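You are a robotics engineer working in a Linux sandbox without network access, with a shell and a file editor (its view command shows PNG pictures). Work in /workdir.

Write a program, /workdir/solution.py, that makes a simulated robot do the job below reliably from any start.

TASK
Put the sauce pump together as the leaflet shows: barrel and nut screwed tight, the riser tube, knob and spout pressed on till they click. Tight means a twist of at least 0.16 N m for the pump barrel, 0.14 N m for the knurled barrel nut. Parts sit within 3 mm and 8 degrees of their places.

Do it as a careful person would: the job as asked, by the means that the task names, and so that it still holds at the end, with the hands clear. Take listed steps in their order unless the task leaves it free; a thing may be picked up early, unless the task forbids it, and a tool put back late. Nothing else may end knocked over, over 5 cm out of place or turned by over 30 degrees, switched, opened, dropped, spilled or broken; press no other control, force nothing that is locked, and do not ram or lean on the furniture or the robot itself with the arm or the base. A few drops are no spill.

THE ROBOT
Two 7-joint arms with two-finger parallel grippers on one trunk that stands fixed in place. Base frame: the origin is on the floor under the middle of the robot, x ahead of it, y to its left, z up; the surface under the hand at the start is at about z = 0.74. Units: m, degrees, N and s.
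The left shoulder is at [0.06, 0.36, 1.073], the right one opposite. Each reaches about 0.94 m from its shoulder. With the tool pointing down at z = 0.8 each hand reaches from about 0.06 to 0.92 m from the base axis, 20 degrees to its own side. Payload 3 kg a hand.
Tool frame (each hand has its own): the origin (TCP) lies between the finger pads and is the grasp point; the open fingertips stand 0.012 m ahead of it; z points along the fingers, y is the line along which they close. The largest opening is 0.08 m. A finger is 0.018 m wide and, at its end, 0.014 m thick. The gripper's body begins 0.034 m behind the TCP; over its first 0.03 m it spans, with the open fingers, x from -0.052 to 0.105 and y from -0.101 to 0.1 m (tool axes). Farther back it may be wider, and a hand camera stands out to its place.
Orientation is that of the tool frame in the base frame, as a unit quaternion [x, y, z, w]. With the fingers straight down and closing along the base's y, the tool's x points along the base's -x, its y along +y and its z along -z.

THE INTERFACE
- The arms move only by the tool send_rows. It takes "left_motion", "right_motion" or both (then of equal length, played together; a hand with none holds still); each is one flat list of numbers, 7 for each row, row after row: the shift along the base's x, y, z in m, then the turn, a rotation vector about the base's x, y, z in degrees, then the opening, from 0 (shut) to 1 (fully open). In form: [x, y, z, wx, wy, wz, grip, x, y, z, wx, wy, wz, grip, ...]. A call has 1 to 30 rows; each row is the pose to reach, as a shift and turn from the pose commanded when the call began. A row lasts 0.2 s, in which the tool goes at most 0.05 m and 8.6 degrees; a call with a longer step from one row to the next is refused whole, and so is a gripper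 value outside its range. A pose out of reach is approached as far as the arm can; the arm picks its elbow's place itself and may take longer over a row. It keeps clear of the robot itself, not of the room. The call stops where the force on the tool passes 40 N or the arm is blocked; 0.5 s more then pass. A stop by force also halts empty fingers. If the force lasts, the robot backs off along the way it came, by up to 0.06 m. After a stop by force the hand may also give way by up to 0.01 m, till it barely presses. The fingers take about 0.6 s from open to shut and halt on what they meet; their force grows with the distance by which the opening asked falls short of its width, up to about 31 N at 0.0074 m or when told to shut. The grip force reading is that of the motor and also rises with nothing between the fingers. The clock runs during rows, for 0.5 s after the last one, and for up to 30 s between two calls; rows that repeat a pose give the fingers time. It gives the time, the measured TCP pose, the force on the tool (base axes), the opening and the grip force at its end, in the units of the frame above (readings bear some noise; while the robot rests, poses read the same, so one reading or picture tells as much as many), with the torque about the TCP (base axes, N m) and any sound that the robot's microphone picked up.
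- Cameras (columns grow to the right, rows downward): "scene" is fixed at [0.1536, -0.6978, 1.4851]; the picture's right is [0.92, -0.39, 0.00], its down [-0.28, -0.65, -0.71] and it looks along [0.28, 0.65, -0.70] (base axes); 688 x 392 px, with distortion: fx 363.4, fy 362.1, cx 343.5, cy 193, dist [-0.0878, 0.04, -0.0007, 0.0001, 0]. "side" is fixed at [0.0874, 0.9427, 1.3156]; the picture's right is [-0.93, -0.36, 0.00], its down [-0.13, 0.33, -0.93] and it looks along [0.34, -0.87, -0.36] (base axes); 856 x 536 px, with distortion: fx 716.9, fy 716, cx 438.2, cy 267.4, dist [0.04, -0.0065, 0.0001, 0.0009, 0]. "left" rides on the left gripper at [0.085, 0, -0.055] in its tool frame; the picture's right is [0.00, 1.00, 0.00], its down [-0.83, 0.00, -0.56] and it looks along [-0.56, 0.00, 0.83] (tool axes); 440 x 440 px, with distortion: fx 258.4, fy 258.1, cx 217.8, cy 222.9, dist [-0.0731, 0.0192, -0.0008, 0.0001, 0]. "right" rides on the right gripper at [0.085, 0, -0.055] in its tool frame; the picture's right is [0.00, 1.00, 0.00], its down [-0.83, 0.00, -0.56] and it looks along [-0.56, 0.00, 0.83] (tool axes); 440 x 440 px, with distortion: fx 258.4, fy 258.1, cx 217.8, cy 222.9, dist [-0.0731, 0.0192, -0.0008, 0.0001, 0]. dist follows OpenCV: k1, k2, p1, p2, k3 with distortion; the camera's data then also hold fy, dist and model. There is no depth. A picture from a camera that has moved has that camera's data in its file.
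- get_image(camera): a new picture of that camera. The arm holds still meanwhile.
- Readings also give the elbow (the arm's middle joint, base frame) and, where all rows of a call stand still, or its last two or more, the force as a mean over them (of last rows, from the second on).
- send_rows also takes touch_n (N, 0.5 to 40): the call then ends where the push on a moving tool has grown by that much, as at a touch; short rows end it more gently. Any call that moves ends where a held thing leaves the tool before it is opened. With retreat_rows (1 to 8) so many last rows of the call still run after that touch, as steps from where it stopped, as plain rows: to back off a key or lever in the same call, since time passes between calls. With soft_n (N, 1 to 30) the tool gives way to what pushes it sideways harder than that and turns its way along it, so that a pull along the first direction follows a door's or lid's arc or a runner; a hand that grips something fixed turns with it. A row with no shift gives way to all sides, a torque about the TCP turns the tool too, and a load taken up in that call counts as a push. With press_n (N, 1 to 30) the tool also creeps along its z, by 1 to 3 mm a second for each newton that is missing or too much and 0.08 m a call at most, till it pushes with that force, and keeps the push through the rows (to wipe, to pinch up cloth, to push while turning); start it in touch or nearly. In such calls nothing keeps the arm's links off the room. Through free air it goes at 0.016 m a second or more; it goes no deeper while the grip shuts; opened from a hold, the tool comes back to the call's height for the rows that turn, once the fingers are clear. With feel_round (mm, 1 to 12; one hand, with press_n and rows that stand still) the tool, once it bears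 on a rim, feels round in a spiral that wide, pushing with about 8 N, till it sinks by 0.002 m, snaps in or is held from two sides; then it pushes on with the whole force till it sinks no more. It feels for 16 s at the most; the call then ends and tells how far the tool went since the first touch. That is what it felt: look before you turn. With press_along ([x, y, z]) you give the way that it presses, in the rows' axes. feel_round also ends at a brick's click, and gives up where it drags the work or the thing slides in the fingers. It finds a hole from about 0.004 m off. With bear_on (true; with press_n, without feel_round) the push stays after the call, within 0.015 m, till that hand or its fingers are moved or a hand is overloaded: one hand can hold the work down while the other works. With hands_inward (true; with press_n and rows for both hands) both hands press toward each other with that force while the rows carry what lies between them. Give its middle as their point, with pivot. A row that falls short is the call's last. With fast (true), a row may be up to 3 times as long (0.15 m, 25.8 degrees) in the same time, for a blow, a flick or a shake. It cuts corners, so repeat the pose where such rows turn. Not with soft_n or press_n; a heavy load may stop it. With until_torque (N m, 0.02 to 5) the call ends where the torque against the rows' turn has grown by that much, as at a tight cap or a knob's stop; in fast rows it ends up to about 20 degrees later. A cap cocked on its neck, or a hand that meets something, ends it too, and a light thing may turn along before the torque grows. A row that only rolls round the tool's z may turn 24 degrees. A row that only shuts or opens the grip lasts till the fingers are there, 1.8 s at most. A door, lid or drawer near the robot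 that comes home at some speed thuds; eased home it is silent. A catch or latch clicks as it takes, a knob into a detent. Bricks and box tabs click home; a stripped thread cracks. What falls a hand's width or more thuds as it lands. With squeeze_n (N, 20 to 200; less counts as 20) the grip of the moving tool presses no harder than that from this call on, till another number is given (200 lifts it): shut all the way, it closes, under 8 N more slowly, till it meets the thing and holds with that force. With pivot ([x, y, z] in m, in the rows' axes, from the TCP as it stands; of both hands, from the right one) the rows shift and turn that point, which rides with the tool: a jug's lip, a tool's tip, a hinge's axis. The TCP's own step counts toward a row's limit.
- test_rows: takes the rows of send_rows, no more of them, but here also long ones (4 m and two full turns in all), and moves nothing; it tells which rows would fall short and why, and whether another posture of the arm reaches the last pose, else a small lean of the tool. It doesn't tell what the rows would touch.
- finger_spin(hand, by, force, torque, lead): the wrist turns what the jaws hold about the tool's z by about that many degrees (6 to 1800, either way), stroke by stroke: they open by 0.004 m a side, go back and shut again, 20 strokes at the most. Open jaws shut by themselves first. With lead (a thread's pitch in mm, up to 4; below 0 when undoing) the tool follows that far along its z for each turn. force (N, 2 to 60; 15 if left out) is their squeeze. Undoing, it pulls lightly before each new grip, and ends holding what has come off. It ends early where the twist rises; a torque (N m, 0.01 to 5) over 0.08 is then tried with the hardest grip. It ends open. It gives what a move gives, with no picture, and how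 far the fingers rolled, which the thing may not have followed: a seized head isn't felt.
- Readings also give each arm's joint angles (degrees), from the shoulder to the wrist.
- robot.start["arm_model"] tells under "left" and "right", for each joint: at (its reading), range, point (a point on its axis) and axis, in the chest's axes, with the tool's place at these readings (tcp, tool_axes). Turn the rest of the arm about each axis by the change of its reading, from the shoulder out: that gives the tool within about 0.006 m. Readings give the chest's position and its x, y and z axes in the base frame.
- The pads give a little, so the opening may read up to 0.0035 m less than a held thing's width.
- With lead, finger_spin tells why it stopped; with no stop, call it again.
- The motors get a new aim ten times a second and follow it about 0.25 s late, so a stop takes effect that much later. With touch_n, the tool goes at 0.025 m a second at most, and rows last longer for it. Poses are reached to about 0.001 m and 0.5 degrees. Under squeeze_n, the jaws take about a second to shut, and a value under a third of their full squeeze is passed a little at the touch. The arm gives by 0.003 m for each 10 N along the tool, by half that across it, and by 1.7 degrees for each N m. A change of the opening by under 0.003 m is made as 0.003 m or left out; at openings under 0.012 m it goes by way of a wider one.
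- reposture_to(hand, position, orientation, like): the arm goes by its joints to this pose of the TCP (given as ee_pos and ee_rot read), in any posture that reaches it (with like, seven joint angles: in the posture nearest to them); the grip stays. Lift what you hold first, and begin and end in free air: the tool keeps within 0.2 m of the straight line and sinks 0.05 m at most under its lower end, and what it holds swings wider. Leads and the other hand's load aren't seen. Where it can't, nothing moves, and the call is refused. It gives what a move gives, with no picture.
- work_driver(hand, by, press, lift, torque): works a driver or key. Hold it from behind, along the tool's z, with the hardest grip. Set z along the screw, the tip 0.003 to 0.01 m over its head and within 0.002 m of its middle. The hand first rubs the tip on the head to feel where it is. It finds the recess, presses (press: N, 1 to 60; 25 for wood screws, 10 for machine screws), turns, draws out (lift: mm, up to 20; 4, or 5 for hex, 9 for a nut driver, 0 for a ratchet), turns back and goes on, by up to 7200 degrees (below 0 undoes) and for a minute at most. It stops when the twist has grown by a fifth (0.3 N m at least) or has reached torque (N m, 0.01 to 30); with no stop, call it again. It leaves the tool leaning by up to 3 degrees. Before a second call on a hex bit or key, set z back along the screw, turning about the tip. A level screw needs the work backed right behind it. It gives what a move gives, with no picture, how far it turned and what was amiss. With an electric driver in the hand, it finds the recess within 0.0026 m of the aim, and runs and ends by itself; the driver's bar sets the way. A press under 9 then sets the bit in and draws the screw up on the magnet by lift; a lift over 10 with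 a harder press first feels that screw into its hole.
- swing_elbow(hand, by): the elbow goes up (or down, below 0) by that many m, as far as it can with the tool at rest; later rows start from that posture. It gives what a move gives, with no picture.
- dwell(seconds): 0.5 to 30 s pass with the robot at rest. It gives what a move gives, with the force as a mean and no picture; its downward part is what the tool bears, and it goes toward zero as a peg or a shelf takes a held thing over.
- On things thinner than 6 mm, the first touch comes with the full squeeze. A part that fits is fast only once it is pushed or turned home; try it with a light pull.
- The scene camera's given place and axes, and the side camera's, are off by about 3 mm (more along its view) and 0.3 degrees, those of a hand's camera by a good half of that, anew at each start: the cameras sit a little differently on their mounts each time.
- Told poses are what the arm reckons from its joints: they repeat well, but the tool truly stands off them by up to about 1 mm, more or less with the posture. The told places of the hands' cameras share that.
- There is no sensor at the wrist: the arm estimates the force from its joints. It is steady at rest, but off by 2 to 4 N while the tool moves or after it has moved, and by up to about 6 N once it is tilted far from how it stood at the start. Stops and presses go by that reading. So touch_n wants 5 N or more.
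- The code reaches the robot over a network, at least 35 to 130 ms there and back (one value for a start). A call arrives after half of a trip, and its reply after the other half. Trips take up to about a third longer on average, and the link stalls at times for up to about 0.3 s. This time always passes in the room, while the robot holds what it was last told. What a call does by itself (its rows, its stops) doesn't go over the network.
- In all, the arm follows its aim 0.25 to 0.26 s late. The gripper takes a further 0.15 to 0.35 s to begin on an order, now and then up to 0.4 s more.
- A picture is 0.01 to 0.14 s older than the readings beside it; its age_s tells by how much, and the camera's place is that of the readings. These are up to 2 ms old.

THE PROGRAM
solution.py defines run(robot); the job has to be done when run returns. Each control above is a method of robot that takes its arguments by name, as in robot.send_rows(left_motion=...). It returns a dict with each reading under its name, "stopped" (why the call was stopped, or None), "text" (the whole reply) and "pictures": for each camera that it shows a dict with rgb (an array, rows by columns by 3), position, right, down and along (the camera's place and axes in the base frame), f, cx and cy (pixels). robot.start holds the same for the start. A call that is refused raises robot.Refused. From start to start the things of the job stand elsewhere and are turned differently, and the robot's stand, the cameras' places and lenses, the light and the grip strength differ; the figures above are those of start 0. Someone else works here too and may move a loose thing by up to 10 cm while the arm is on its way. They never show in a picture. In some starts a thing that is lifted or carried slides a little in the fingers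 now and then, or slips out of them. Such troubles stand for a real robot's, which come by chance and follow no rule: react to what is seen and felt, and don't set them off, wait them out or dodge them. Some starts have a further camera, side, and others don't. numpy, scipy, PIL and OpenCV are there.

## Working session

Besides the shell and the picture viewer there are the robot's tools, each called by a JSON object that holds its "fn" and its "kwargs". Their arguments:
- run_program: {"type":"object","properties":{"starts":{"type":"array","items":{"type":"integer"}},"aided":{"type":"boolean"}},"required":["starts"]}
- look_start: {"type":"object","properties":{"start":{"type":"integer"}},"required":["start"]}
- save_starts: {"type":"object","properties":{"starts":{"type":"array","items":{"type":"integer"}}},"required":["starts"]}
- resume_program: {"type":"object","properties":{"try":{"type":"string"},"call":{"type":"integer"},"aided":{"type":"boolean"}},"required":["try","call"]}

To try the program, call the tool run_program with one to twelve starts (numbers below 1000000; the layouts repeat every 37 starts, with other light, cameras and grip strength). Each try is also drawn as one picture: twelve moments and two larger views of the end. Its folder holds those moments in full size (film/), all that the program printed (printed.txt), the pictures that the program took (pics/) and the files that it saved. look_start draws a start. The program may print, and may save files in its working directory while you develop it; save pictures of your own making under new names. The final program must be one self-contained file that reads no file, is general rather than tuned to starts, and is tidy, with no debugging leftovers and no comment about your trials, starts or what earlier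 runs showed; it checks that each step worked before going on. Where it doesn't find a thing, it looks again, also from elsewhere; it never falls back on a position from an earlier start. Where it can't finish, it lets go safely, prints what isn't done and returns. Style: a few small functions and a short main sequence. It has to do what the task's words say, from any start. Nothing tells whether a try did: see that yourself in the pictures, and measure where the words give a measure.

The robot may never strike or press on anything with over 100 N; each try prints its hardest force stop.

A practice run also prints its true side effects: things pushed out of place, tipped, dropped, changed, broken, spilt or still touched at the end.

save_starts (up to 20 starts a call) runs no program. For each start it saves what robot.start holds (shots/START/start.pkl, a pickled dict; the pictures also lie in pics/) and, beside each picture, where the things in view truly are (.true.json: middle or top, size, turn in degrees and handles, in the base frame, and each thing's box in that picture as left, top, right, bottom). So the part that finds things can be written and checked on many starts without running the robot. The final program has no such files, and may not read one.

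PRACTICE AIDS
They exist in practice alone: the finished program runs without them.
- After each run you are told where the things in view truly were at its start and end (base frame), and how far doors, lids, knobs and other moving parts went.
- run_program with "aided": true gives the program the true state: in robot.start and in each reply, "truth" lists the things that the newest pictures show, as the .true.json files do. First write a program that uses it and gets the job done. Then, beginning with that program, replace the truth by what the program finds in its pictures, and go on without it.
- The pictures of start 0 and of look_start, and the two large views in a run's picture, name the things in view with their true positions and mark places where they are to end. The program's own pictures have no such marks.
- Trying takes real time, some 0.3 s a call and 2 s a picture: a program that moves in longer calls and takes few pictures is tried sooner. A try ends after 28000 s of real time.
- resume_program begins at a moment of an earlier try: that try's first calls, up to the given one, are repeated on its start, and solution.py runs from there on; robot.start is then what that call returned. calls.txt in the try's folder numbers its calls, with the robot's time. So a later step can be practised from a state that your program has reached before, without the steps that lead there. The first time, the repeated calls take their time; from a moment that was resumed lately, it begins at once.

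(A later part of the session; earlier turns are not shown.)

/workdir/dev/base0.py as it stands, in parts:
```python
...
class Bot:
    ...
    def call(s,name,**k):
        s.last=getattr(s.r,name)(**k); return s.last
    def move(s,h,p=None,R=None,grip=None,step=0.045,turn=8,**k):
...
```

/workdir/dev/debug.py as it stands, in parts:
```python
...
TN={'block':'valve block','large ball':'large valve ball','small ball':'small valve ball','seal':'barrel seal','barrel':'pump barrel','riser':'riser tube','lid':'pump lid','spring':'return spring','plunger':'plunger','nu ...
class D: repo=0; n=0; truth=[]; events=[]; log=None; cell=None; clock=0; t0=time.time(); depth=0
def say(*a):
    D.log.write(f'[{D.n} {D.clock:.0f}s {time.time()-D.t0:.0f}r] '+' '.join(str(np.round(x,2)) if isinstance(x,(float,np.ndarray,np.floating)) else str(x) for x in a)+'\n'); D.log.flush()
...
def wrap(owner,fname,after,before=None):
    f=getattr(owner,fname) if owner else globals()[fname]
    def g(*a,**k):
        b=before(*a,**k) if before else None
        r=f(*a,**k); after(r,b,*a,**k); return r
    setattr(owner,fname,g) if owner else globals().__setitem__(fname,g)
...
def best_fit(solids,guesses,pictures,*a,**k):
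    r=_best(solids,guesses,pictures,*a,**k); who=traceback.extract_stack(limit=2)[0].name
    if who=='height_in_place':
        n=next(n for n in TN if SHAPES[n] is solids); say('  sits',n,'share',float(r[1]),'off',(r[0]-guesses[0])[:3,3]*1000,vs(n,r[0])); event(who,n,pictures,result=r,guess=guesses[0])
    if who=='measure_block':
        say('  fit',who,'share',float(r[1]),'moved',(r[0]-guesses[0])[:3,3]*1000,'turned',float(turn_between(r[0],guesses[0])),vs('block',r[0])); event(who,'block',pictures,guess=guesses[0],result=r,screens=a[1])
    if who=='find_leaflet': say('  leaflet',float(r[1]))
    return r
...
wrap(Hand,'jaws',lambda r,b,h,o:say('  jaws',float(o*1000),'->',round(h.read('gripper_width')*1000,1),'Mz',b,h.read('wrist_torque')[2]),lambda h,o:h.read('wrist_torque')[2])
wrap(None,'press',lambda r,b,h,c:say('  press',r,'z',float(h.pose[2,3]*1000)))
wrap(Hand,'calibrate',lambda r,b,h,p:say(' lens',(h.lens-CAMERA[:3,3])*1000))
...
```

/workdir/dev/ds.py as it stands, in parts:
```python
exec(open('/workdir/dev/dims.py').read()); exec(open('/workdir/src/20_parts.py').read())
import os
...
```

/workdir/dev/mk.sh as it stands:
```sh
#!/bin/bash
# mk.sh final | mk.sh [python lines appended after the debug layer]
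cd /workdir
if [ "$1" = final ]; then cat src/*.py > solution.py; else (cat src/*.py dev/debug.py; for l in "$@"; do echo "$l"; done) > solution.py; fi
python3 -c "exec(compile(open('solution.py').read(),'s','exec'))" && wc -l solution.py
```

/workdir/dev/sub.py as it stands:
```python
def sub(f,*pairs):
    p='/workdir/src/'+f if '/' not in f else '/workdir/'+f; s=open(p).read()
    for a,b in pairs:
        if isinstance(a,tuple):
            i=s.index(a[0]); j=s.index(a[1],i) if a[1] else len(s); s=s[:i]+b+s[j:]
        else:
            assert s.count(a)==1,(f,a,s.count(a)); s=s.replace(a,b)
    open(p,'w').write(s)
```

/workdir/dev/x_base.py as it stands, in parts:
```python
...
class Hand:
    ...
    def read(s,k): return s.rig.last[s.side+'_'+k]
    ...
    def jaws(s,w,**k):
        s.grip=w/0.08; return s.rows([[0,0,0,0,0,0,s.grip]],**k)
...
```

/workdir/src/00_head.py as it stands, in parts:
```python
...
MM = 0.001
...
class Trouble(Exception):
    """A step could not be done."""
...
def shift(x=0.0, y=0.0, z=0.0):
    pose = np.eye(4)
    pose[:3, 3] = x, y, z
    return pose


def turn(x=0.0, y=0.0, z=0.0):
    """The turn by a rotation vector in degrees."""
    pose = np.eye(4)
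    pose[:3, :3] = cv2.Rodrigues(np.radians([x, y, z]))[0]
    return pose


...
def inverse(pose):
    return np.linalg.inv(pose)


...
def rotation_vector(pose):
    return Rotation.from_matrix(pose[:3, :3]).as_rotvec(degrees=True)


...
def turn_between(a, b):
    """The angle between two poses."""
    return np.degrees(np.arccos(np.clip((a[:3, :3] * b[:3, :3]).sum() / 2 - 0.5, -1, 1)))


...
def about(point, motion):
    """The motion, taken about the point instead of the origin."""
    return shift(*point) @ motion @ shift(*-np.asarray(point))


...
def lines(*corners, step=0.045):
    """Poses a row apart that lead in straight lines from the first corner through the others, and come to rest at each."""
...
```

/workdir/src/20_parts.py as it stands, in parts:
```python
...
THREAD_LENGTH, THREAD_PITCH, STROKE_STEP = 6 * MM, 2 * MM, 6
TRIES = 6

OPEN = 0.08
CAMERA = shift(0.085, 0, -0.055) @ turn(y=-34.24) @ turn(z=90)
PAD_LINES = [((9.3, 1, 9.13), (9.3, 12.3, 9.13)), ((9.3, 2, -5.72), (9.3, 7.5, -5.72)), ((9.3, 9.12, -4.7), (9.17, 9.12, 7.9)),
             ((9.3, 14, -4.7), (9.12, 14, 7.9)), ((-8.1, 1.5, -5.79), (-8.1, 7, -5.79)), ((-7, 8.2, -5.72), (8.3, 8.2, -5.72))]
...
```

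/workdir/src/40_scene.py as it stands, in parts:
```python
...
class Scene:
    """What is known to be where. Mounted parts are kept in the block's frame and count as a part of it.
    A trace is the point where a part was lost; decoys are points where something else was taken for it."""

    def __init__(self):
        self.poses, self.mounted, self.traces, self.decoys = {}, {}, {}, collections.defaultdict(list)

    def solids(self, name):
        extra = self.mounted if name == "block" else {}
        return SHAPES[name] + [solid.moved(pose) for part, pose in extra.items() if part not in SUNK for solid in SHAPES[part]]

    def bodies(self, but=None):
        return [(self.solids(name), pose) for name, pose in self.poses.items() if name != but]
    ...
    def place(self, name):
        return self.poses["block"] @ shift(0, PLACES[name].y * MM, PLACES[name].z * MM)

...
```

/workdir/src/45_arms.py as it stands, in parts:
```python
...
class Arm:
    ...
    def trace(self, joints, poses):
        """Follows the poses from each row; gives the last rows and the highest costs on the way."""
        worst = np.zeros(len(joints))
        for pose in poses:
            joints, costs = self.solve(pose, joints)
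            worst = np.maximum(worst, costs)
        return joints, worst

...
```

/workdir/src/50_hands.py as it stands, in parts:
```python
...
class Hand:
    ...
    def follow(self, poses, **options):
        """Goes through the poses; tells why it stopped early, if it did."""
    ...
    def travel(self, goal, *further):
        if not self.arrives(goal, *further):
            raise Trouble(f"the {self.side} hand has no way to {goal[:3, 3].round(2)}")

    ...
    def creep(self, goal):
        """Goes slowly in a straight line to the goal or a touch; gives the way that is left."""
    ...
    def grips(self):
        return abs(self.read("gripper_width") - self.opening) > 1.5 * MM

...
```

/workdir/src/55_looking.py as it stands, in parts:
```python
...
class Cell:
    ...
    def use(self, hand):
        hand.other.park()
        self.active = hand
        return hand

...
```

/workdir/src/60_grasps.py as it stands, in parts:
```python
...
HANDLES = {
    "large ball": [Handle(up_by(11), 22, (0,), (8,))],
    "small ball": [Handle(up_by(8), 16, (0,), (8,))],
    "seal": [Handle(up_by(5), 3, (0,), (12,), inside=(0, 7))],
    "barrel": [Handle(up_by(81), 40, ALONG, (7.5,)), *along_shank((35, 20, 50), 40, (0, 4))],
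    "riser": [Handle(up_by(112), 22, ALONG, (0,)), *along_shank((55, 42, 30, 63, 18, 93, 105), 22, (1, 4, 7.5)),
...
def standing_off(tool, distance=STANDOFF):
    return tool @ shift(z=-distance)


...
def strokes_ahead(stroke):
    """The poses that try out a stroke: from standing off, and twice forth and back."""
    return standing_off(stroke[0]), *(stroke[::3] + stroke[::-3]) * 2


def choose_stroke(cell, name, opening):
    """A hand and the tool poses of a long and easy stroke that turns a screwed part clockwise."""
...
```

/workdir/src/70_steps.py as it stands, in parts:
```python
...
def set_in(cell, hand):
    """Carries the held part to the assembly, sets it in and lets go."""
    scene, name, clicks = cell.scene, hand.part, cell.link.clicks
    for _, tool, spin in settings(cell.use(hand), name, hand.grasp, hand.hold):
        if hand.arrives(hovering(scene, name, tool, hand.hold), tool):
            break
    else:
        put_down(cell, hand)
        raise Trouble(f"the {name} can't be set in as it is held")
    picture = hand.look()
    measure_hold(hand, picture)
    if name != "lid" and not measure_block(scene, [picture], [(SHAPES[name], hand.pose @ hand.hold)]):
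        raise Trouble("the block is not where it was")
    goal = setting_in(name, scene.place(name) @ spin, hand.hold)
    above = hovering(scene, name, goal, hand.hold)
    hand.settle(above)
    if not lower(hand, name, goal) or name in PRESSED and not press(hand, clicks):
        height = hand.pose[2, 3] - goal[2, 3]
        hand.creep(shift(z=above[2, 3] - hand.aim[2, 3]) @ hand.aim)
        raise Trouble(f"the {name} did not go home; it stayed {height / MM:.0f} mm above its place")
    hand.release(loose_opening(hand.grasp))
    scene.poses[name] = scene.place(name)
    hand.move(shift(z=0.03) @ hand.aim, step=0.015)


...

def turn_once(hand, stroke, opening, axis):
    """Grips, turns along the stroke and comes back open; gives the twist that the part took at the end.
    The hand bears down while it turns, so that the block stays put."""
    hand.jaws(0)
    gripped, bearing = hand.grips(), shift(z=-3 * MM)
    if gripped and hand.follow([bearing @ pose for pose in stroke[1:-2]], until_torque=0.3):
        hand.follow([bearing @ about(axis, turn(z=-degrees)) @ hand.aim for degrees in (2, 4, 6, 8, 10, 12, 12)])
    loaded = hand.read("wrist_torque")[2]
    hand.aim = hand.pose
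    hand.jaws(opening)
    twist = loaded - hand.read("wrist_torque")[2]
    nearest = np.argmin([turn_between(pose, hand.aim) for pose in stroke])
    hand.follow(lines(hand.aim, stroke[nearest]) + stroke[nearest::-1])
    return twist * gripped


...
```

```bash
cd /workdir; sed -i "s/,result=r,screens=a\[1\])/,result=r)/" dev/debug.py; grep -E "TW|stroke|reply|!!|fit|sits" runs/036_start16/log.txt | cut -c1-330
```

```text
[103 228s 28r]   fit measure_block share 0.59 moved [ 0.59 -0.82 -0.34] turned 0.12 err [-0.  -1.6 -1.5] tilt 0.0/0 yaw 0.1
[109 237s 41r]  stroke barrel right [ 0.657 -0.041  0.869] lean [0. 0.] yaw 168 36 camz -0.0 [[  28.   33.    0.   97.    0.   51. -140.]]
[121 269s 67r] TW False loaded 0.18 0.17 0.16 un 0.15 0.15 give 0.09 -0.02 dz 3.36 F [-0.3, 3.3, 0.2] [-3.3, 2.1, 6.9] [0.7, -2.1, 1.4] [('valve ', [0.652, -0.063, 0.764], -102.0), ('pump b', [0.657, -0.04, 0.826], 71.0)]
[131 291s 90r] TW False loaded -0.05 -0.04 -0.02 un -0.01 -0.02 give 0.35 0.23 dz 2.96 F [1.0, 3.2, 1.2] [-6.9, 0.4, 5.1] [0.4, -2.8, -1.3] [('valve ', [0.652, -0.063, 0.764], -102.0), ('pump b', [0.657, -0.039, 0.825], -127.0)]
[141 313s 112r] TW False loaded -0.01 -0.01 -0.01 un -0.03 -0.03 give 0.23 0.09 dz 2.46 F [1.0, 1.2, -0.4] [-4.7, 2.1, 4.5] [-0.9, -2.2, 0.2] [('valve ', [0.652, -0.063, 0.764], -102.0), ('pump b', [0.657, -0.04, 0.823], 35.0)]
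[151 335s 135r] TW False loaded 0.0 0.0 0.01 un -0.01 -0.01 give 0.23 0.23 dz 3.16 F [3.2, 4.1, 0.3] [-8.4, 1.8, 5.6] [-1.7, -0.8, -0.9] [('valve ', [0.652, -0.063, 0.764], -102.0), ('pump b', [0.657, -0.04, 0.822], -163.0)]
[161 357s 155r] TW False loaded 0.07 0.06 0.05 un 0.07 0.07 give 0.09 -0.02 dz 2.96 F [1.3, 3.0, 0.3] [-6.4, -0.2, 6.1] [0.1, -2.0, -0.1] [('valve ', [0.652, -0.063, 0.764], -102.0), ('pump b', [0.657, -0.039, 0.821], 0.0)]
[165 370s 168r]    reply: ['stopped in row 8 (right hand): the torque grew by the amount asked; the commanded pose is now the measured one']
[171 376s 175r] TW True loaded -0.09 -0.1 -0.1 un -0.05 -0.05 give -0.06 -0.06 dz 3.0 F [1.5, 3.7, -0.2] [-7.7, -3.7, 6.1] [-1.8, -1.9, 0.6] [('valve ', [0.652, -0.063, 0.764], -101.0), ('pump b', [0.656, -0.04, 0.821], -53.0)]
[174 383s 181r]    reply: ['stopped in row 6 (right hand): the torque grew by the amount asked; the commanded pose is now the measured one']
[180 389s 190r] TW True loaded 0.29 0.28 0.28 un 0.07 0.07 give 0.69 0.08 dz 2.5 F [0.4, 1.7, -0.2] [-2.4, -4.5, 6.2] [0.1, -2.4, 0.1] [('valve ', [0.651, -0.063, 0.764], -101.0), ('pump b', [0.656, -0.04, 0.821], -90.0)]
[183 394s 195r]    reply: ['stopped in row 2 (right hand): the torque grew by the amount asked; the commanded pose is now the measured one']
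[189 400s 204r] TW True loaded 0.32 0.31 0.32 un 0.08 0.07 give 0.97 0.5 dz 2.1 F [1.2, 2.0, 0.3] [-1.1, -4.8, 5.7] [-0.8, -1.7, 0.8] [('valve ', [0.651, -0.063, 0.764], -101.0), ('pump b', [0.656, -0.039, 0.821], -90.0)]
[192 405s 209r]    reply: ['stopped in row 3 (right hand): the torque grew by the amount asked; the commanded pose is now the measured one']
[198 411s 217r] TW True loaded 0.17 0.15 0.16 un -0.08 -0.08 give 0.57 -0.04 dz 2.1 F [0.3, 2.3, 0.7] [-1.6, -5.3, 4.4] [-1.1, -1.7, 0.7] [('valve ', [0.651, -0.063, 0.764], -101.0), ('pump b', [0.656, -0.039, 0.821], -90.0)]
[201 416s 222r]    reply: ['stopped in row 3 (right hand): the torque grew by the amount asked; the commanded pose is now the measured one']
[207 422s 229r] TW True loaded 0.24 0.2 0.2 un 0.02 0.02 give 0.68 0.21 dz 1.7 F [0.7, 2.2, -0.7] [-3.1, -3.5, 4.1] [-0.8, -0.8, -0.7] [('valve ', [0.651, -0.063, 0.764], -101.0), ('pump b', [0.655, -0.039, 0.821], -90.0)]
[209 425s 232r] !! Trying again: the barrel did not get tight.
[212 434s 239r]   fit measure_block share 0.54 moved [-2.74  2.19 -0.16] turned 0.85 err [-1.4  0.5 -1.6] tilt 0.0/0 yaw -0.0
[212 434s 239r]   sits barrel share 0.46 off [0.24 0.53 0.42] err [-0.5  0.7 -1.7] tilt 0.0/0
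[212 434s 246r]  stroke barrel right [ 0.654 -0.039  0.868] lean [0. 0.] yaw 151 36 camz -0.0 [[  28.   32.    0.   97.    0.   51. -123.]]
[218 452s 261r]    reply: ['stopped in row 3 (right hand): the torque grew by the amount asked; the commanded pose is now the measured one']
[224 458s 268r] TW True loaded 0.25 0.23 0.27 un 0.01 0.02 give 0.79 0.33 dz 2.6 F [0.1, -2.3, -0.1] [-2.3, -1.9, 3.6] [-1.1, -1.2, -0.2] [('valve ', [0.65, -0.063, 0.764], -102.0), ('pump b', [0.655, -0.039, 0.821], -91.0)]
[227 463s 273r]    reply: ['stopped in row 3 (right hand): the torque grew by the amount asked; the commanded pose is now the measured one']
[233 469s 280r] TW True loaded 0.35 0.34 0.34 un -0.04 -0.03 give 1.12 -0.01 dz 2.5 F [-1.9, -2.0, -0.6] [-1.2, -3.2, 4.8] [-1.0, -1.9, 0.6] [('valve ', [0.65, -0.062, 0.764], -102.0), ('pump b', [0.655, -0.039, 0.821], -91.0)]
[236 474s 284r]    reply: ['stopped in row 3 (right hand): the torque grew by the amount asked; the commanded pose is now the measured one']
[242 479s 292r] TW True loaded 0.17 0.17 0.16 un -0.02 -0.03 give 0.44 -0.18 dz 2.5 F [2.3, 0.7, -1.5] [0.0, -4.1, 4.2] [0.0, -1.9, 0.7] [('valve ', [0.65, -0.062, 0.764], -102.0), ('pump b', [0.655, -0.039, 0.821], -91.0)]
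[245 484s 296r]    reply: ['stopped in row 3 (right hand): the torque grew by the amount asked; the commanded pose is now the measured one']
[251 490s 304r] TW True loaded 0.26 0.26 0.26 un 0.11 0.1 give 0.58 0.07 dz 2.4 F [-1.0, -1.0, -0.3] [-1.7, -3.3, 4.0] [-1.5, -1.0, 0.0] [('valve ', [0.65, -0.062, 0.764], -102.0), ('pump b', [0.655, -0.039, 0.821], -91.0)]
[254 495s 308r]    reply: ['stopped in row 5 (right hand): the torque grew by the amount asked; the commanded pose is now the measured one']
[260 501s 316r] TW True loaded 0.31 0.3 0.3 un 0.08 0.08 give 0.31 -0.1 dz 1.8 F [-0.7, -0.5, -0.1] [-1.3, -1.7, 3.7] [0.0, -0.6, 0.6] [('valve ', [0.649, -0.062, 0.764], -103.0), ('pump b', [0.654, -0.038, 0.821], -92.0)]
[263 506s 320r]    reply: ['stopped in row 2 (right hand): the torque grew by the amount asked; the commanded pose is now the measured one']
[269 512s 327r] TW True loaded 0.23 0.22 0.25 un -0.04 -0.03 give 1.01 0.5 dz 2.1 F [-0.7, -1.8, -1.5] [-1.7, -1.6, 3.7] [-0.8, -0.9, 0.1] [('valve ', [0.649, -0.062, 0.764], -103.0), ('pump b', [0.654, -0.038, 0.821], -92.0)]
[272 526s 345r]    reply: ['stopped in row 29 (right hand): the torque grew by the amount asked; the commanded pose is now the measured one']
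[278 532s 353r] TW True loaded 0.35 0.33 0.33 un -0.1 -0.1 give 0.67 0.19 dz 2.4 F [-0.3, -0.4, 0.0] [1.6, 0.4, 2.7] [-1.1, -0.6, -0.5] [('valve ', [0.648, -0.062, 0.764], -110.0), ('pump b', [0.656, -0.039, 0.821], -99.0)]
[282 542s 362r]    reply: ['stopped in row 2 (right hand): the torque grew by the amount asked; the commanded pose is now the measured one']
[288 548s 370r] TW True loaded 0.29 0.28 0.29 un -0.05 -0.05 give 0.83 0.32 dz 2.2 F [-0.5, 0.9, 0.4] [-1.1, -1.8, 3.6] [-0.1, -1.0, -0.6] [('valve ', [0.648, -0.062, 0.764], -110.0), ('pump b', [0.656, -0.039, 0.821], -98.0)]
[292 555s 375r]   fit measure_block share 0.58 moved [ 0.96  0.85 -0.32] turned 8.68 err [-1.   1.3 -1.9] tilt 0.0/0 yaw 0.3
[292 555s 375r]   sits barrel share 0.46 off [0.45 0.04 0.33] err [-0.3  1.1 -2.1] tilt 0.0/0
[292 555s 375r] !! The pump is assembled.
```

```bash
cd /workdir; python3 - <<'E'
exec(open('dev/sub.py').read())
sub('70_steps.py',
(('def turn_once(',None),'''def turn_once(hand, stroke, degrees, opening, axis):
    """Grips, turns so far along the stroke and comes back open; gives the turn and the twist that the part took at its end.
    The twist shows in the wrist's torque, and in how far the arm springs back as the jaws open."""
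    hand.jaws(0)
    gripped = hand.grips()
    if gripped and hand.follow(stroke[1:-2][:round(degrees / STROKE_STEP)], until_torque=0.35):
        hand.follow([about(axis, turn(z=-more)) @ hand.aim for more in (2, 4, 6, 6)])
    loaded, torque = hand.pose, hand.read("wrist_torque")[2]
    hand.jaws(opening)
    twists = torque - hand.read("wrist_torque")[2], rotation_vector(loaded @ inverse(hand.pose))[2] / ARM_GIVE
    reached = np.argmin([turn_between(pose, hand.aim) for pose in stroke])
    hand.follow(lines(hand.aim, stroke[reached]) + stroke[reached::-1])
    return gripped * reached * STROKE_STEP, gripped * np.mean(twists)


def screw(cell, name):
    """Turns a part clockwise till two strokes in a row find it tight. Strokes are short at the thread's end,
    so that they don't drag the block round. An arm that drifts toward its limits begins anew."""
    scene, twists, opening = cell.scene, [0], (HANDLES[name][0].width + 9) * MM
    while min(twists[-2:]) < TIGHT:
        hand, stroke = choose_stroke(cell, name, opening)
        cell.use(hand).opening = opening
        hand.travel(*strokes_ahead(stroke))
        if hand.creep(stroke[0]) > 3 * MM:
            raise Trouble(f"something is in the way at the {name}")
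        while min(twists[-2:]) < TIGHT and len(twists) < 45:
            thread_left = max(0, 360 * THREAD_LENGTH / THREAD_PITCH - scene.wound[name]) * (twists[-1] < TIGHT)
            degrees, twist = turn_once(hand, stroke, thread_left + 24, opening, scene.place(name)[:3, 3])
            scene.wound[name] += degrees
            twists.append(twist)
            if hand.arm.trace(hand.joints, stroke + stroke[::-1])[1][0] == np.inf:
                break
        else:
            if min(twists[-2:]) < TIGHT:
                raise Trouble(f"the {name} did not get tight")
        hand.move(standing_off(hand.aim))
'''),
('''    scene.poses[name] = scene.place(name)
    hand.move(shift(z=0.03)''','''    scene.poses[name], scene.wound[name] = scene.place(name), 0
    hand.move(shift(z=0.03)'''))
sub('20_parts.py',
('TRIES = 6\n','TIGHT = 0.18  # N m\nTRIES = 8\n'),
('OPEN = 0.08\n','OPEN = 0.08\nARM_GIVE = 1.7  # degrees for each N m\n'))
sub('40_scene.py',
('''    A trace is the point where a part was lost; decoys are points where something else was taken for it."""
''','''    A trace is the point where a part was lost; decoys are points where something else was taken for it.
    Wound tells how many degrees a part has been screwed on."""
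'''),
('''        self.poses, self.mounted, self.traces, self.decoys = {}, {}, {}, collections.defaultdict(list)
''','''        self.poses, self.mounted, self.traces = {}, {}, {}
        self.decoys, self.wound = collections.defaultdict(list), collections.Counter()
'''))
sub('dev/debug.py',
("wrap(None,'press',","wrap(None,'turn_once',lambda r,b,h,s,d,o,a:say('  TW asked',float(d),'turned',float(r[0]),'twist',float(r[1])))\nwrap(None,'press',"))
E
ls runs/035_start19/state*; grep "== nut" runs/035_start19/log.txt runs/035_start16/log.txt
```

```text
runs/035_start19/state_152.pkl
runs/035_start19/state_187.pkl
runs/035_start19/state_216.pkl
runs/035_start19/state_22.pkl
runs/035_start19/state_240.pkl
runs/035_start19/state_262.pkl
runs/035_start19/state_369.pkl
runs/035_start19/state_411.pkl
runs/035_start19/state_431.pkl
runs/035_start19/state_44.pkl
runs/035_start19/state_462.pkl
runs/035_start19/state_68.pkl
runs/035_start19/state_90.pkl
runs/035_start19/log.txt:[262 614s 1048r] == nut
runs/035_start16/log.txt:[287 655s 1061r] == nut
```

```bash
cd /workdir; python3 - <<'E'
exec(open('dev/sub.py').read())
sub('70_steps.py',
(('def screw(',None),'''def reach_round(cell, name, opening):
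    """Brings an open hand round a screwed part; gives the hand and its stroke."""
    hand, stroke = choose_stroke(cell, name, opening)
    cell.use(hand).opening = opening
    hand.travel(*strokes_ahead(stroke))
    if hand.creep(stroke[0]) > 3 * MM:
        raise Trouble(f"something is in the way at the {name}")
    return hand, stroke


def screw(cell, name):
    """Turns a part clockwise till two strokes in a row find it tight. Strokes are short at the thread's end,
    so that they don't drag the block round. An arm that drifts toward its limits begins anew."""
    scene, twists, opening = cell.scene, [0], (HANDLES[name][0].width + 9) * MM
    hand, stroke = reach_round(cell, name, opening)
    while min(twists[-2:]) < TIGHT and len(twists) < 45:
        if len(twists) > 1 and hand.arm.trace(hand.joints, stroke + stroke[::-1])[1][0] == np.inf:
            hand.move(standing_off(hand.aim))
            hand, stroke = reach_round(cell, name, opening)
        thread_left = max(0, 360 * THREAD_LENGTH / THREAD_PITCH - scene.wound[name]) * (twists[-1] < TIGHT)
        degrees, twist = turn_once(hand, stroke, thread_left + 24, opening, scene.place(name)[:3, 3])
        scene.wound[name] += degrees
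        twists.append(twist)
    hand.move(standing_off(hand.aim))
    if min(twists[-2:]) < TIGHT:
        raise Trouble(f"the {name} did not get tight")
'''))
E
cat > dev/x_screw.py <<'E'
def turn_once(hand, stroke, degrees, opening, axis):
    hand.jaws(0)
    gripped = hand.grips()
    st= gripped and hand.follow(stroke[1:-2][:round(degrees / STROKE_STEP)], until_torque=0.35)
    if st:
        hand.follow([about(axis, turn(z=-more)) @ hand.aim for more in (2, 4, 6, 6)])
    loaded, torque = hand.pose, hand.read("wrist_torque")[2]
    hand.jaws(opening)
    twists = torque - hand.read("wrist_torque")[2], rotation_vector(loaded @ inverse(hand.pose))[2] / ARM_GIVE
    reached = np.argmin([turn_between(pose, hand.aim) for pose in stroke])
    hand.link.call('get_image',camera='scene')
    say('TW',bool(st),degrees,reached*6,np.array(twists),[(t['name'][:6],t['centre'],t['yaw']) for t in D.truth if t['name'] in('valve block',TN[D.name])])
    hand.follow(lines(hand.aim, stroke[reached]) + stroke[reached::-1])
    D.k+=np.mean(twists)>0.18
    return gripped * reached * STROKE_STEP, gripped * np.mean(twists)*(D.k>4)
D.k=0
E
dev/mk.sh "RESUME=('035_start19',262)" "ONLY=['nut']" "D.name='nut'" "$(cat dev/x_screw.py)"
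```

```text
1858 solution.py
```

{"fn": "resume_program", "kwargs": {"try": "035_start19", "call": 262, "aided": true}}

```text
start 19: the program ran to its end; ended at 910 s after 165 calls; force stops 0; side effects: none; picture: runs/037_start19/film.png
truly, at the start (base frame, m): valve block middle [0.696, -0.107, 0.764], turned -105.0 degrees; large valve ball middle [0.59, 0.115, 0.771], turned -90.0 degrees; small valve ball middle [0.59, 0.045, 0.767], turned -90.0 degrees; barrel seal middle [0.595, 0.183, 0.764], turned -90.0 degrees; pump lid middle [0.805, -0.325, 0.772], turned -90.0 degrees; return spring middle [0.53, 0.177, 0.767], turned -61.0 degrees; plunger middle [0.544, 0.248, 0.794], turned -98.0 degrees; portion collar middle [0.67, -0.335, 0.759], turned -90.0 degrees; portion collar middle [0.558, -0.341, 0.759], turned 87.0 degrees; pump barrel middle [0.805, 0.175, 0.798], turned -90.0 degrees; riser tube middle [0.805, 0.065, 0.821], turned -90.0 degrees; knurled barrel nut middle [0.695, -0.26, 0.762], turned -90.0 degrees; plunger knob middle [0.628, -0.252, 0.765], turned 60.0 degrees; sauce spout middle [0.679, -0.423, 0.76], turned -55.0 degrees; lid board middle [0.705, -0.325, 0.752], turned -90.0 degrees; barrel board middle [0.705, 0.115, 0.757], turned -90.0 degrees
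truly, at the end (base frame, m): valve block middle [0.694, -0.106, 0.764], turned -105.0 degrees; large valve ball middle [0.7, -0.084, 0.757], turned -74.0 degrees; small valve ball middle [0.684, -0.147, 0.76], turned -130.0 degrees; barrel seal middle [0.7, -0.083, 0.773], turned -166.0 degrees; pump lid middle [0.694, -0.111, 0.857], turned -105.0 degrees; return spring middle [0.7, -0.084, 0.797], turned -148.0 degrees; plunger middle [0.701, -0.083, 0.879], turned 171.0 degrees; portion collar middle [0.67, -0.335, 0.759], turned -90.0 degrees; portion collar middle [0.558, -0.341, 0.759], turned 87.0 degrees; pump barrel middle [0.701, -0.083, 0.821], turned -90.0 degrees; riser tube middle [0.683, -0.147, 0.839], turned -110.0 degrees; knurled barrel nut middle [0.701, -0.083, 0.863], turned -104.0 degrees; plunger knob middle [0.628, -0.252, 0.765], turned 60.0 degrees; sauce spout middle [0.679, -0.423, 0.76], turned -55.0 degrees
The pump is assembled.
```

```bash
cd /workdir; grep -E "TW|stroke|!!|fit|sits" runs/037_start19/log.txt | cut -c1-230; dev/mk.sh "RESUME=('035_start16',287)" "ONLY=['nut']" "D.name='nut'" "$(cat dev/x_screw.py)"
```

```text
[278 656s 45r]   fit measure_block share 0.54 moved [0.6  1.21 0.01] turned 0.37 err [ 0.2  0.6 -0.3] tilt 0.0/0 yaw -0.2
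[283 669s 62r]  stroke nut right [ 0.696 -0.082  0.876] lean [-11. -43.] yaw 166 12 camz 0.69 [[ 26.  27.   0. 113. -82.  27. -67.]]
[289 687s 79r] TW False 1104.0 54 [ 0.01 -0.  ] [('valve ', [0.694, -0.107, 0.764], -104.0), ('knurle', [0.7, -0.084, 0.868], -156.0)]
[294 695s 90r] TW False 1050.0 54 [-0.04 -0.19] [('valve ', [0.694, -0.107, 0.764], -104.0), ('knurle', [0.7, -0.084, 0.868], 150.0)]
[299 703s 101r] TW False 996.0 54 [ 0. -0.] [('valve ', [0.694, -0.107, 0.764], -104.0), ('knurle', [0.7, -0.084, 0.868], 96.0)]
[304 712s 112r] TW False 942.0 54 [-0.01 -0.  ] [('valve ', [0.694, -0.107, 0.764], -104.0), ('knurle', [0.7, -0.084, 0.867], 42.0)]
[309 721s 124r] TW False 888.0 54 [ 0.   -0.02] [('valve ', [0.694, -0.107, 0.764], -104.0), ('knurle', [0.7, -0.084, 0.867], -12.0)]
[314 729s 135r] TW False 834.0 54 [0.16 0.  ] [('valve ', [0.694, -0.107, 0.764], -104.0), ('knurle', [0.7, -0.084, 0.867], -66.0)]
[319 737s 147r] TW False 780.0 54 [-0.02  0.  ] [('valve ', [0.694, -0.107, 0.764], -104.0), ('knurle', [0.7, -0.084, 0.866], -120.0)]
[324 745s 157r] TW False 726.0 54 [0.01 0.  ] [('valve ', [0.694, -0.107, 0.764], -104.0), ('knurle', [0.7, -0.084, 0.866], -174.0)]
[329 755s 170r] TW False 672.0 54 [-0.1   0.07] [('valve ', [0.694, -0.107, 0.764], -104.0), ('knurle', [0.7, -0.084, 0.866], 132.0)]
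[334 764s 181r] TW False 618.0 54 [-0.03  0.  ] [('valve ', [0.694, -0.107, 0.764], -104.0), ('knurle', [0.7, -0.084, 0.866], 78.0)]
[339 772s 192r] TW False 564.0 54 [-0.02 -0.  ] [('valve ', [0.694, -0.107, 0.764], -104.0), ('knurle', [0.7, -0.084, 0.865], 24.0)]
[344 781s 205r] TW False 510.0 54 [0.07 0.  ] [('valve ', [0.694, -0.107, 0.764], -104.0), ('knurle', [0.7, -0.084, 0.865], -30.0)]
[350 792s 220r] TW True 456.0 54 [-0.01  0.  ] [('valve ', [0.694, -0.107, 0.764], -104.0), ('knurle', [0.7, -0.084, 0.865], -84.0)]
[355 801s 232r] TW False 402.0 54 [ 0.01 -0.33] [('valve ', [0.694, -0.107, 0.764], -104.0), ('knurle', [0.7, -0.084, 0.864], -138.0)]
[360 809s 243r] TW False 348.0 54 [0.15 0.  ] [('valve ', [0.694, -0.107, 0.764], -104.0), ('knurle', [0.7, -0.083, 0.864], 168.0)]
[365 817s 254r] TW False 294.0 54 [0.03 0.  ] [('valve ', [0.694, -0.107, 0.764], -104.0), ('knurle', [0.7, -0.083, 0.864], 114.0)]
[370 826s 266r] TW False 240.0 54 [-0.04  0.  ] [('valve ', [0.694, -0.107, 0.764], -104.0), ('knurle', [0.7, -0.083, 0.863], 60.0)]
[375 835s 276r] TW False 186.0 54 [ 0.11 -0.  ] [('valve ', [0.694, -0.107, 0.764], -104.0), ('knurle', [0.7, -0.083, 0.863], 6.0)]
[380 843s 287r] TW False 132.0 54 [-0.04 -0.  ] [('valve ', [0.694, -0.107, 0.764], -104.0), ('knurle', [0.7, -0.083, 0.863], -48.0)]
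[386 853s 301r] TW True 78.0 48 [0.27 0.09] [('valve ', [0.694, -0.107, 0.764], -104.0), ('knurle', [0.7, -0.083, 0.863], -98.0)]
[392 862s 311r] TW True 30.0 12 [0.64 0.6 ] [('valve ', [0.694, -0.107, 0.764], -104.0), ('knurle', [0.7, -0.083, 0.863], -103.0)]
[398 869s 320r] TW True 24 12 [0.79 0.86] [('valve ', [0.694, -0.107, 0.764], -104.0), ('knurle', [0.7, -0.083, 0.863], -103.0)]
[404 877s 330r] TW True 24 12 [0.45 0.53] [('valve ', [0.694, -0.107, 0.764], -104.0), ('knurle', [0.7, -0.083, 0.863], -103.0)]
[410 884s 340r] TW True 24 12 [0.68 0.58] [('valve ', [0.694, -0.106, 0.764], -105.0), ('knurle', [0.7, -0.083, 0.863], -104.0)]
[416 891s 350r] TW True 24 6 [0.28 0.31] [('valve ', [0.694, -0.106, 0.764], -105.0), ('knurle', [0.7, -0.083, 0.863], -104.0)]
[422 898s 361r] TW True 24 6 [0.37 0.21] [('valve ', [0.694, -0.106, 0.764], -105.0), ('knurle', [0.701, -0.083, 0.863], -104.0)]
[426 906s 369r]   fit measure_block share 0.51 moved [0.63 0.77 0.33] turned 0.65 err [0.6 0.4 0. ] tilt 0.0/0 yaw 0.2
[426 906s 369r]   sits nut share 0.39 off [-0.65 -1.57  1.63] err [-0.8 -0.8  1.6] tilt 0.0/0
[426 906s 369r] !! The pump is assembled.
1858 solution.py
```

{"fn": "resume_program", "kwargs": {"try": "035_start16", "call": 287, "aided": true}}

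```text
start 16: the program ran to its end; ended at 1247 s after 341 calls; force stops 0; side effects: none; picture: runs/038_start16/film.png
truly, at the start (base frame, m): valve block middle [0.652, -0.063, 0.764], turned -102.0 degrees; large valve ball middle [0.54, 0.165, 0.771], turned -90.0 degrees; small valve ball middle [0.54, 0.095, 0.767], turned -90.0 degrees; barrel seal middle [0.545, 0.233, 0.764], turned -90.0 degrees; pump lid middle [0.755, -0.275, 0.772], turned -90.0 degrees; return spring middle [0.527, 0.308, 0.767], turned -104.0 degrees; plunger middle [0.598, 0.134, 0.807], turned 84.0 degrees; portion collar middle [0.668, -0.3, 0.759], turned -163.0 degrees; portion collar middle [0.578, -0.295, 0.759], turned -85.0 degrees; pump barrel middle [0.755, 0.225, 0.798], turned -90.0 degrees; riser tube middle [0.755, 0.115, 0.821], turned -90.0 degrees; knurled barrel nut middle [0.645, -0.21, 0.762], turned -90.0 degrees; plunger knob middle [0.531, -0.212, 0.765], turned -123.0 degrees; sauce spout middle [0.606, -0.399, 0.756], turned -73.0 degrees; lid board middle [0.655, -0.275, 0.752], turned -90.0 degrees; barrel board middle [0.655, 0.165, 0.757], turned -90.0 degrees
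truly, at the end (base frame, m): valve block middle [0.636, -0.06, 0.764], turned -91.0 degrees; pump lid middle [0.635, -0.065, 0.858], turned -91.0 degrees; return spring middle [0.636, -0.037, 0.797], turned -165.0 degrees; plunger middle [0.598, 0.134, 0.807], turned 84.0 degrees; portion collar middle [0.668, -0.3, 0.759], turned -163.0 degrees; portion collar middle [0.578, -0.295, 0.759], turned -85.0 degrees; pump barrel middle [0.636, -0.036, 0.821], turned -60.0 degrees; riser tube middle [0.635, -0.102, 0.84], turned -141.0 degrees; knurled barrel nut middle [0.636, -0.036, 0.863], turned -15.0 degrees; plunger knob middle [0.531, -0.212, 0.765], turned -123.0 degrees; sauce spout middle [0.606, -0.399, 0.756], turned -73.0 degrees
Trying again: the nut did not get tight.
Trying again: the nut is not where it was.
Trying again: the nut is not where it was.
Trying again: the nut is not where it was.
Trying again: the nut is not where it was.
Trying again: the nut is not where it was.
Trying again: the left hand missed the nut: -0 mm short, 0 mm open.
Trying again: the nut is not where it was.
Stopped: the nut is not in its place after 8 tries. Not done: nut, yellow collar, green collar, knob, spout
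```

```bash
cd /workdir; grep -E "TW|stroke|!!|fit|sits" runs/038_start16/log.txt | cut -c1-230
```

```text
[302 668s 39r]   fit measure_block share 0.29 moved [-0.87  0.54 -0.07] turned 7.62 err [-1.7 -3.1 -0.6] tilt 0.0/0 yaw 0.7
[307 679s 54r]  stroke nut right [ 0.652 -0.043  0.876] lean [ -9. -43.] yaw 168 12 camz 0.69 [[ 32.  25.   0. 116. -82.  29. -64.]]
[313 699s 71r] TW False 1104.0 54 [ 0.02 -0.  ] [('valve ', [0.653, -0.064, 0.764], -103.0), ('knurle', [0.658, -0.044, 0.871], -167.0)]
[318 707s 81r] TW False 1050.0 54 [ 0.08 -0.05] [('valve ', [0.653, -0.064, 0.764], -103.0), ('knurle', [0.658, -0.044, 0.871], 138.0)]
[323 715s 92r] TW False 996.0 54 [-0.11  0.02] [('valve ', [0.653, -0.064, 0.764], -103.0), ('knurle', [0.657, -0.044, 0.871], 83.0)]
[328 723s 102r] TW False 942.0 54 [-0.04 -0.05] [('valve ', [0.653, -0.064, 0.764], -103.0), ('knurle', [0.657, -0.044, 0.871], 27.0)]
[333 731s 112r] TW False 888.0 54 [ 0.05 -0.08] [('valve ', [0.653, -0.064, 0.764], -103.0), ('knurle', [0.658, -0.041, 0.869], -28.0)]
[338 739s 123r] TW False 834.0 54 [0.06 0.  ] [('valve ', [0.653, -0.064, 0.764], -103.0), ('knurle', [0.658, -0.041, 0.868], -81.0)]
[343 747s 135r] TW False 780.0 54 [-0.02  0.  ] [('valve ', [0.652, -0.064, 0.764], -102.0), ('knurle', [0.657, -0.041, 0.868], -134.0)]
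[348 756s 146r] TW False 726.0 54 [ 0.01 -0.01] [('valve ', [0.652, -0.064, 0.764], -102.0), ('knurle', [0.657, -0.041, 0.868], 173.0)]
[353 763s 156r] TW False 672.0 54 [-0.01  0.02] [('valve ', [0.651, -0.064, 0.764], -102.0), ('knurle', [0.656, -0.041, 0.867], 120.0)]
[358 771s 166r] TW False 618.0 54 [0.   0.12] [('valve ', [0.651, -0.064, 0.764], -102.0), ('knurle', [0.656, -0.041, 0.867], 67.0)]
[363 780s 177r] TW False 564.0 54 [ 0.   -0.03] [('valve ', [0.651, -0.064, 0.764], -102.0), ('knurle', [0.656, -0.04, 0.867], 15.0)]
[368 787s 187r] TW False 510.0 54 [0.05 0.  ] [('valve ', [0.651, -0.064, 0.764], -101.0), ('knurle', [0.656, -0.04, 0.867], -38.0)]
[373 796s 201r] TW False 456.0 54 [-0.18  0.1 ] [('valve ', [0.651, -0.064, 0.764], -101.0), ('knurle', [0.655, -0.04, 0.866], -90.0)]
[378 803s 210r] TW False 402.0 54 [-0.02  0.02] [('valve ', [0.65, -0.064, 0.764], -101.0), ('knurle', [0.655, -0.04, 0.866], -144.0)]
[383 812s 221r] TW False 348.0 54 [-0.14  0.28] [('valve ', [0.65, -0.063, 0.764], -101.0), ('knurle', [0.655, -0.04, 0.866], 164.0)]
[388 820s 233r] TW False 294.0 54 [-0.02  0.11] [('valve ', [0.65, -0.063, 0.764], -101.0), ('knurle', [0.655, -0.04, 0.865], 111.0)]
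[393 828s 244r] TW False 240.0 54 [-0.01  0.  ] [('valve ', [0.65, -0.063, 0.764], -101.0), ('knurle', [0.654, -0.04, 0.865], 59.0)]
[398 836s 255r] TW False 186.0 54 [0.01 0.01] [('valve ', [0.649, -0.063, 0.764], -101.0), ('knurle', [0.654, -0.04, 0.865], 6.0)]
[403 845s 267r] TW False 132.0 54 [-0.02  0.  ] [('valve ', [0.649, -0.063, 0.764], -101.0), ('knurle', [0.654, -0.039, 0.864], -46.0)]
[408 853s 279r] TW False 78.0 54 [-0.03  0.  ] [('valve ', [0.649, -0.063, 0.764], -100.0), ('knurle', [0.653, -0.039, 0.864], -99.0)]
[413 860s 287r] TW False 24 24 [-0.05  0.1 ] [('valve ', [0.648, -0.063, 0.764], -100.0), ('knurle', [0.653, -0.039, 0.864], -121.0)]
[418 867s 295r] TW False 24 24 [-0.02  0.02] [('valve ', [0.648, -0.063, 0.764], -100.0), ('knurle', [0.652, -0.039, 0.864], -144.0)]
[423 872s 304r] TW False 24 24 [-0.01  0.06] [('valve ', [0.648, -0.063, 0.764], -100.0), ('knurle', [0.652, -0.039, 0.864], -166.0)]
[428 878s 311r] TW False 24 24 [ 0.24 -0.02] [('valve ', [0.647, -0.062, 0.764], -100.0), ('knurle', [0.651, -0.039, 0.864], 171.0)]
[433 885s 319r] TW False 24 24 [-0.04 -0.05] [('valve ', [0.647, -0.062, 0.764], -99.0), ('knurle', [0.651, -0.039, 0.864], 149.0)]
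[438 891s 327r] TW False 24 24 [0.03 0.08] [('valve ', [0.647, -0.062, 0.764], -99.0), ('knurle', [0.651, -0.039, 0.863], 126.0)]
[443 897s 335r] TW False 24 24 [0.02 0.06] [('valve ', [0.646, -0.062, 0.764], -99.0), ('knurle', [0.65, -0.038, 0.863], 104.0)]
[448 904s 344r] TW False 24 24 [0.01 0.06] [('valve ', [0.646, -0.063, 0.764], -99.0), ('knurle', [0.649, -0.039, 0.863], 81.0)]
[453 910s 352r] TW False 24 24 [-0.01  0.07] [('valve ', [0.645, -0.062, 0.764], -98.0), ('knurle', [0.649, -0.039, 0.863], 59.0)]
[458 917s 360r] TW False 24 24 [0.02 0.03] [('valve ', [0.645, -0.063, 0.764], -98.0), ('knurle', [0.648, -0.039, 0.863], 36.0)]
[463 923s 369r] TW False 24 24 [0.   0.07] [('valve ', [0.645, -0.062, 0.764], -98.0), ('knurle', [0.648, -0.039, 0.863], 13.0)]
[468 929s 377r] TW False 24 24 [0.31 0.31] [('valve ', [0.644, -0.062, 0.764], -98.0), ('knurle', [0.647, -0.039, 0.863], -9.0)]
[473 935s 385r] TW False 24 24 [ 0.38 -0.  ] [('valve ', [0.643, -0.062, 0.764], -98.0), ('knurle', [0.647, -0.039, 0.863], -16.0)]
[479 942s 393r] TW True 24 6 [ 0.32 -0.06] [('valve ', [0.643, -0.063, 0.764], -97.0), ('knurle', [0.645, -0.039, 0.863], -16.0)]
[485 948s 403r] TW True 24 6 [ 0.34 -0.09] [('valve ', [0.642, -0.063, 0.764], -97.0), ('knurle', [0.645, -0.039, 0.863], -19.0)]
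[491 955s 413r] TW True 24 12 [0.15 0.31] [('valve ', [0.641, -0.063, 0.764], -97.0), ('knurle', [0.644, -0.039, 0.863], -21.0)]
[496 963s 424r] TW False 24 24 [0.02 0.05] [('valve ', [0.641, -0.063, 0.764], -97.0), ('knurle', [0.644, -0.039, 0.863], -19.0)]
[502 970s 434r] TW True 24 6 [ 0.27 -0.  ] [('valve ', [0.64, -0.063, 0.764], -97.0), ('knurle', [0.643, -0.039, 0.863], -20.0)]
[508 978s 445r] TW True 24 12 [0.23 0.04] [('valve ', [0.638, -0.062, 0.764], -95.0), ('knurle', [0.64, -0.038, 0.863], -18.0)]
[515 988s 459r] TW True 24 30 [ 0.13 -0.12] [('valve ', [0.639, -0.061, 0.764], -93.0), ('knurle', [0.64, -0.037, 0.863], -16.0)]
[522 998s 473r] TW True 24 30 [0.13 0.01] [('valve ', [0.639, -0.06, 0.764], -93.0), ('knurle', [0.64, -0.036, 0.863], -15.0)]
[527 1005s 484r] TW False 24 0 [ 0.06 -0.09] [('valve ', [0.637, -0.06, 0.764], -92.0), ('knurle', [0.638, -0.036, 0.863], -15.0)]
[534 1014s 499r] TW True 24 18 [-0.12  0.06] [('valve ', [0.636, -0.06, 0.764], -91.0), ('knurle', [0.637, -0.036, 0.863], -13.0)]
[539 1020s 508r] TW False 24 0 [ 0.07 -0.  ] [('valve ', [0.636, -0.06, 0.764], -91.0), ('knurle', [0.636, -0.036, 0.863], -15.0)]
[541 1023s 511r] !! Trying again: the nut did not get tight.
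[545 1030s 518r]   fit measure_block share 0.09 moved [-0.81  0.07  0.01] turned 5.4 err [12.3 -6.5 -0.6] tilt 0.0/0 yaw -16.7
[545 1030s 518r]   sits nut share 0.06 off [ 0.39 -0.18  0.01] err [20.9 -7.7 -0.6] tilt 0.0/0
[547 1035s 524r]   fit measure_block share 0.12 moved [ 0.73  1.55 -0.03] turned 6.57 err [13.4 -4.8 -0.7] tilt 0.0/0 yaw -17.8
[547 1035s 524r]   sits nut share 0.05 off [-0.18 -0.32  3.05] err [20.3 -7.8  2.4] tilt 0.0/0
[551 1044s 532r]   fit measure_block share 0.11 moved [-0.27  1.39 -0.01] turned 8.8 err [11.5 -4.7 -0.7] tilt 0.0/0 yaw -20.1
[551 1044s 532r]   sits nut share 0.14 off [-0.05 -0.56  3.06] err [20.5 -8.1  2.4] tilt 0.0/0
[573 1096s 575r] !! Trying again: the nut is not where it was.
[581 1120s 592r] !! Trying again: the nut is not where it was.
[588 1140s 607r] !! Trying again: the nut is not where it was.
[596 1162s 624r] !! Trying again: the nut is not where it was.
[603 1185s 641r] !! Trying again: the nut is not where it was.
[619 1218s 664r] !! Trying again: the left hand missed the nut: -0 mm short, 0 mm open.
[627 1241s 681r] !! Trying again: the nut is not where it was.
[627 1241s 681r] !! Stopped: the nut is not in its place after 8 tries. Not done: nut, yellow collar, green collar, knob, spout
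```

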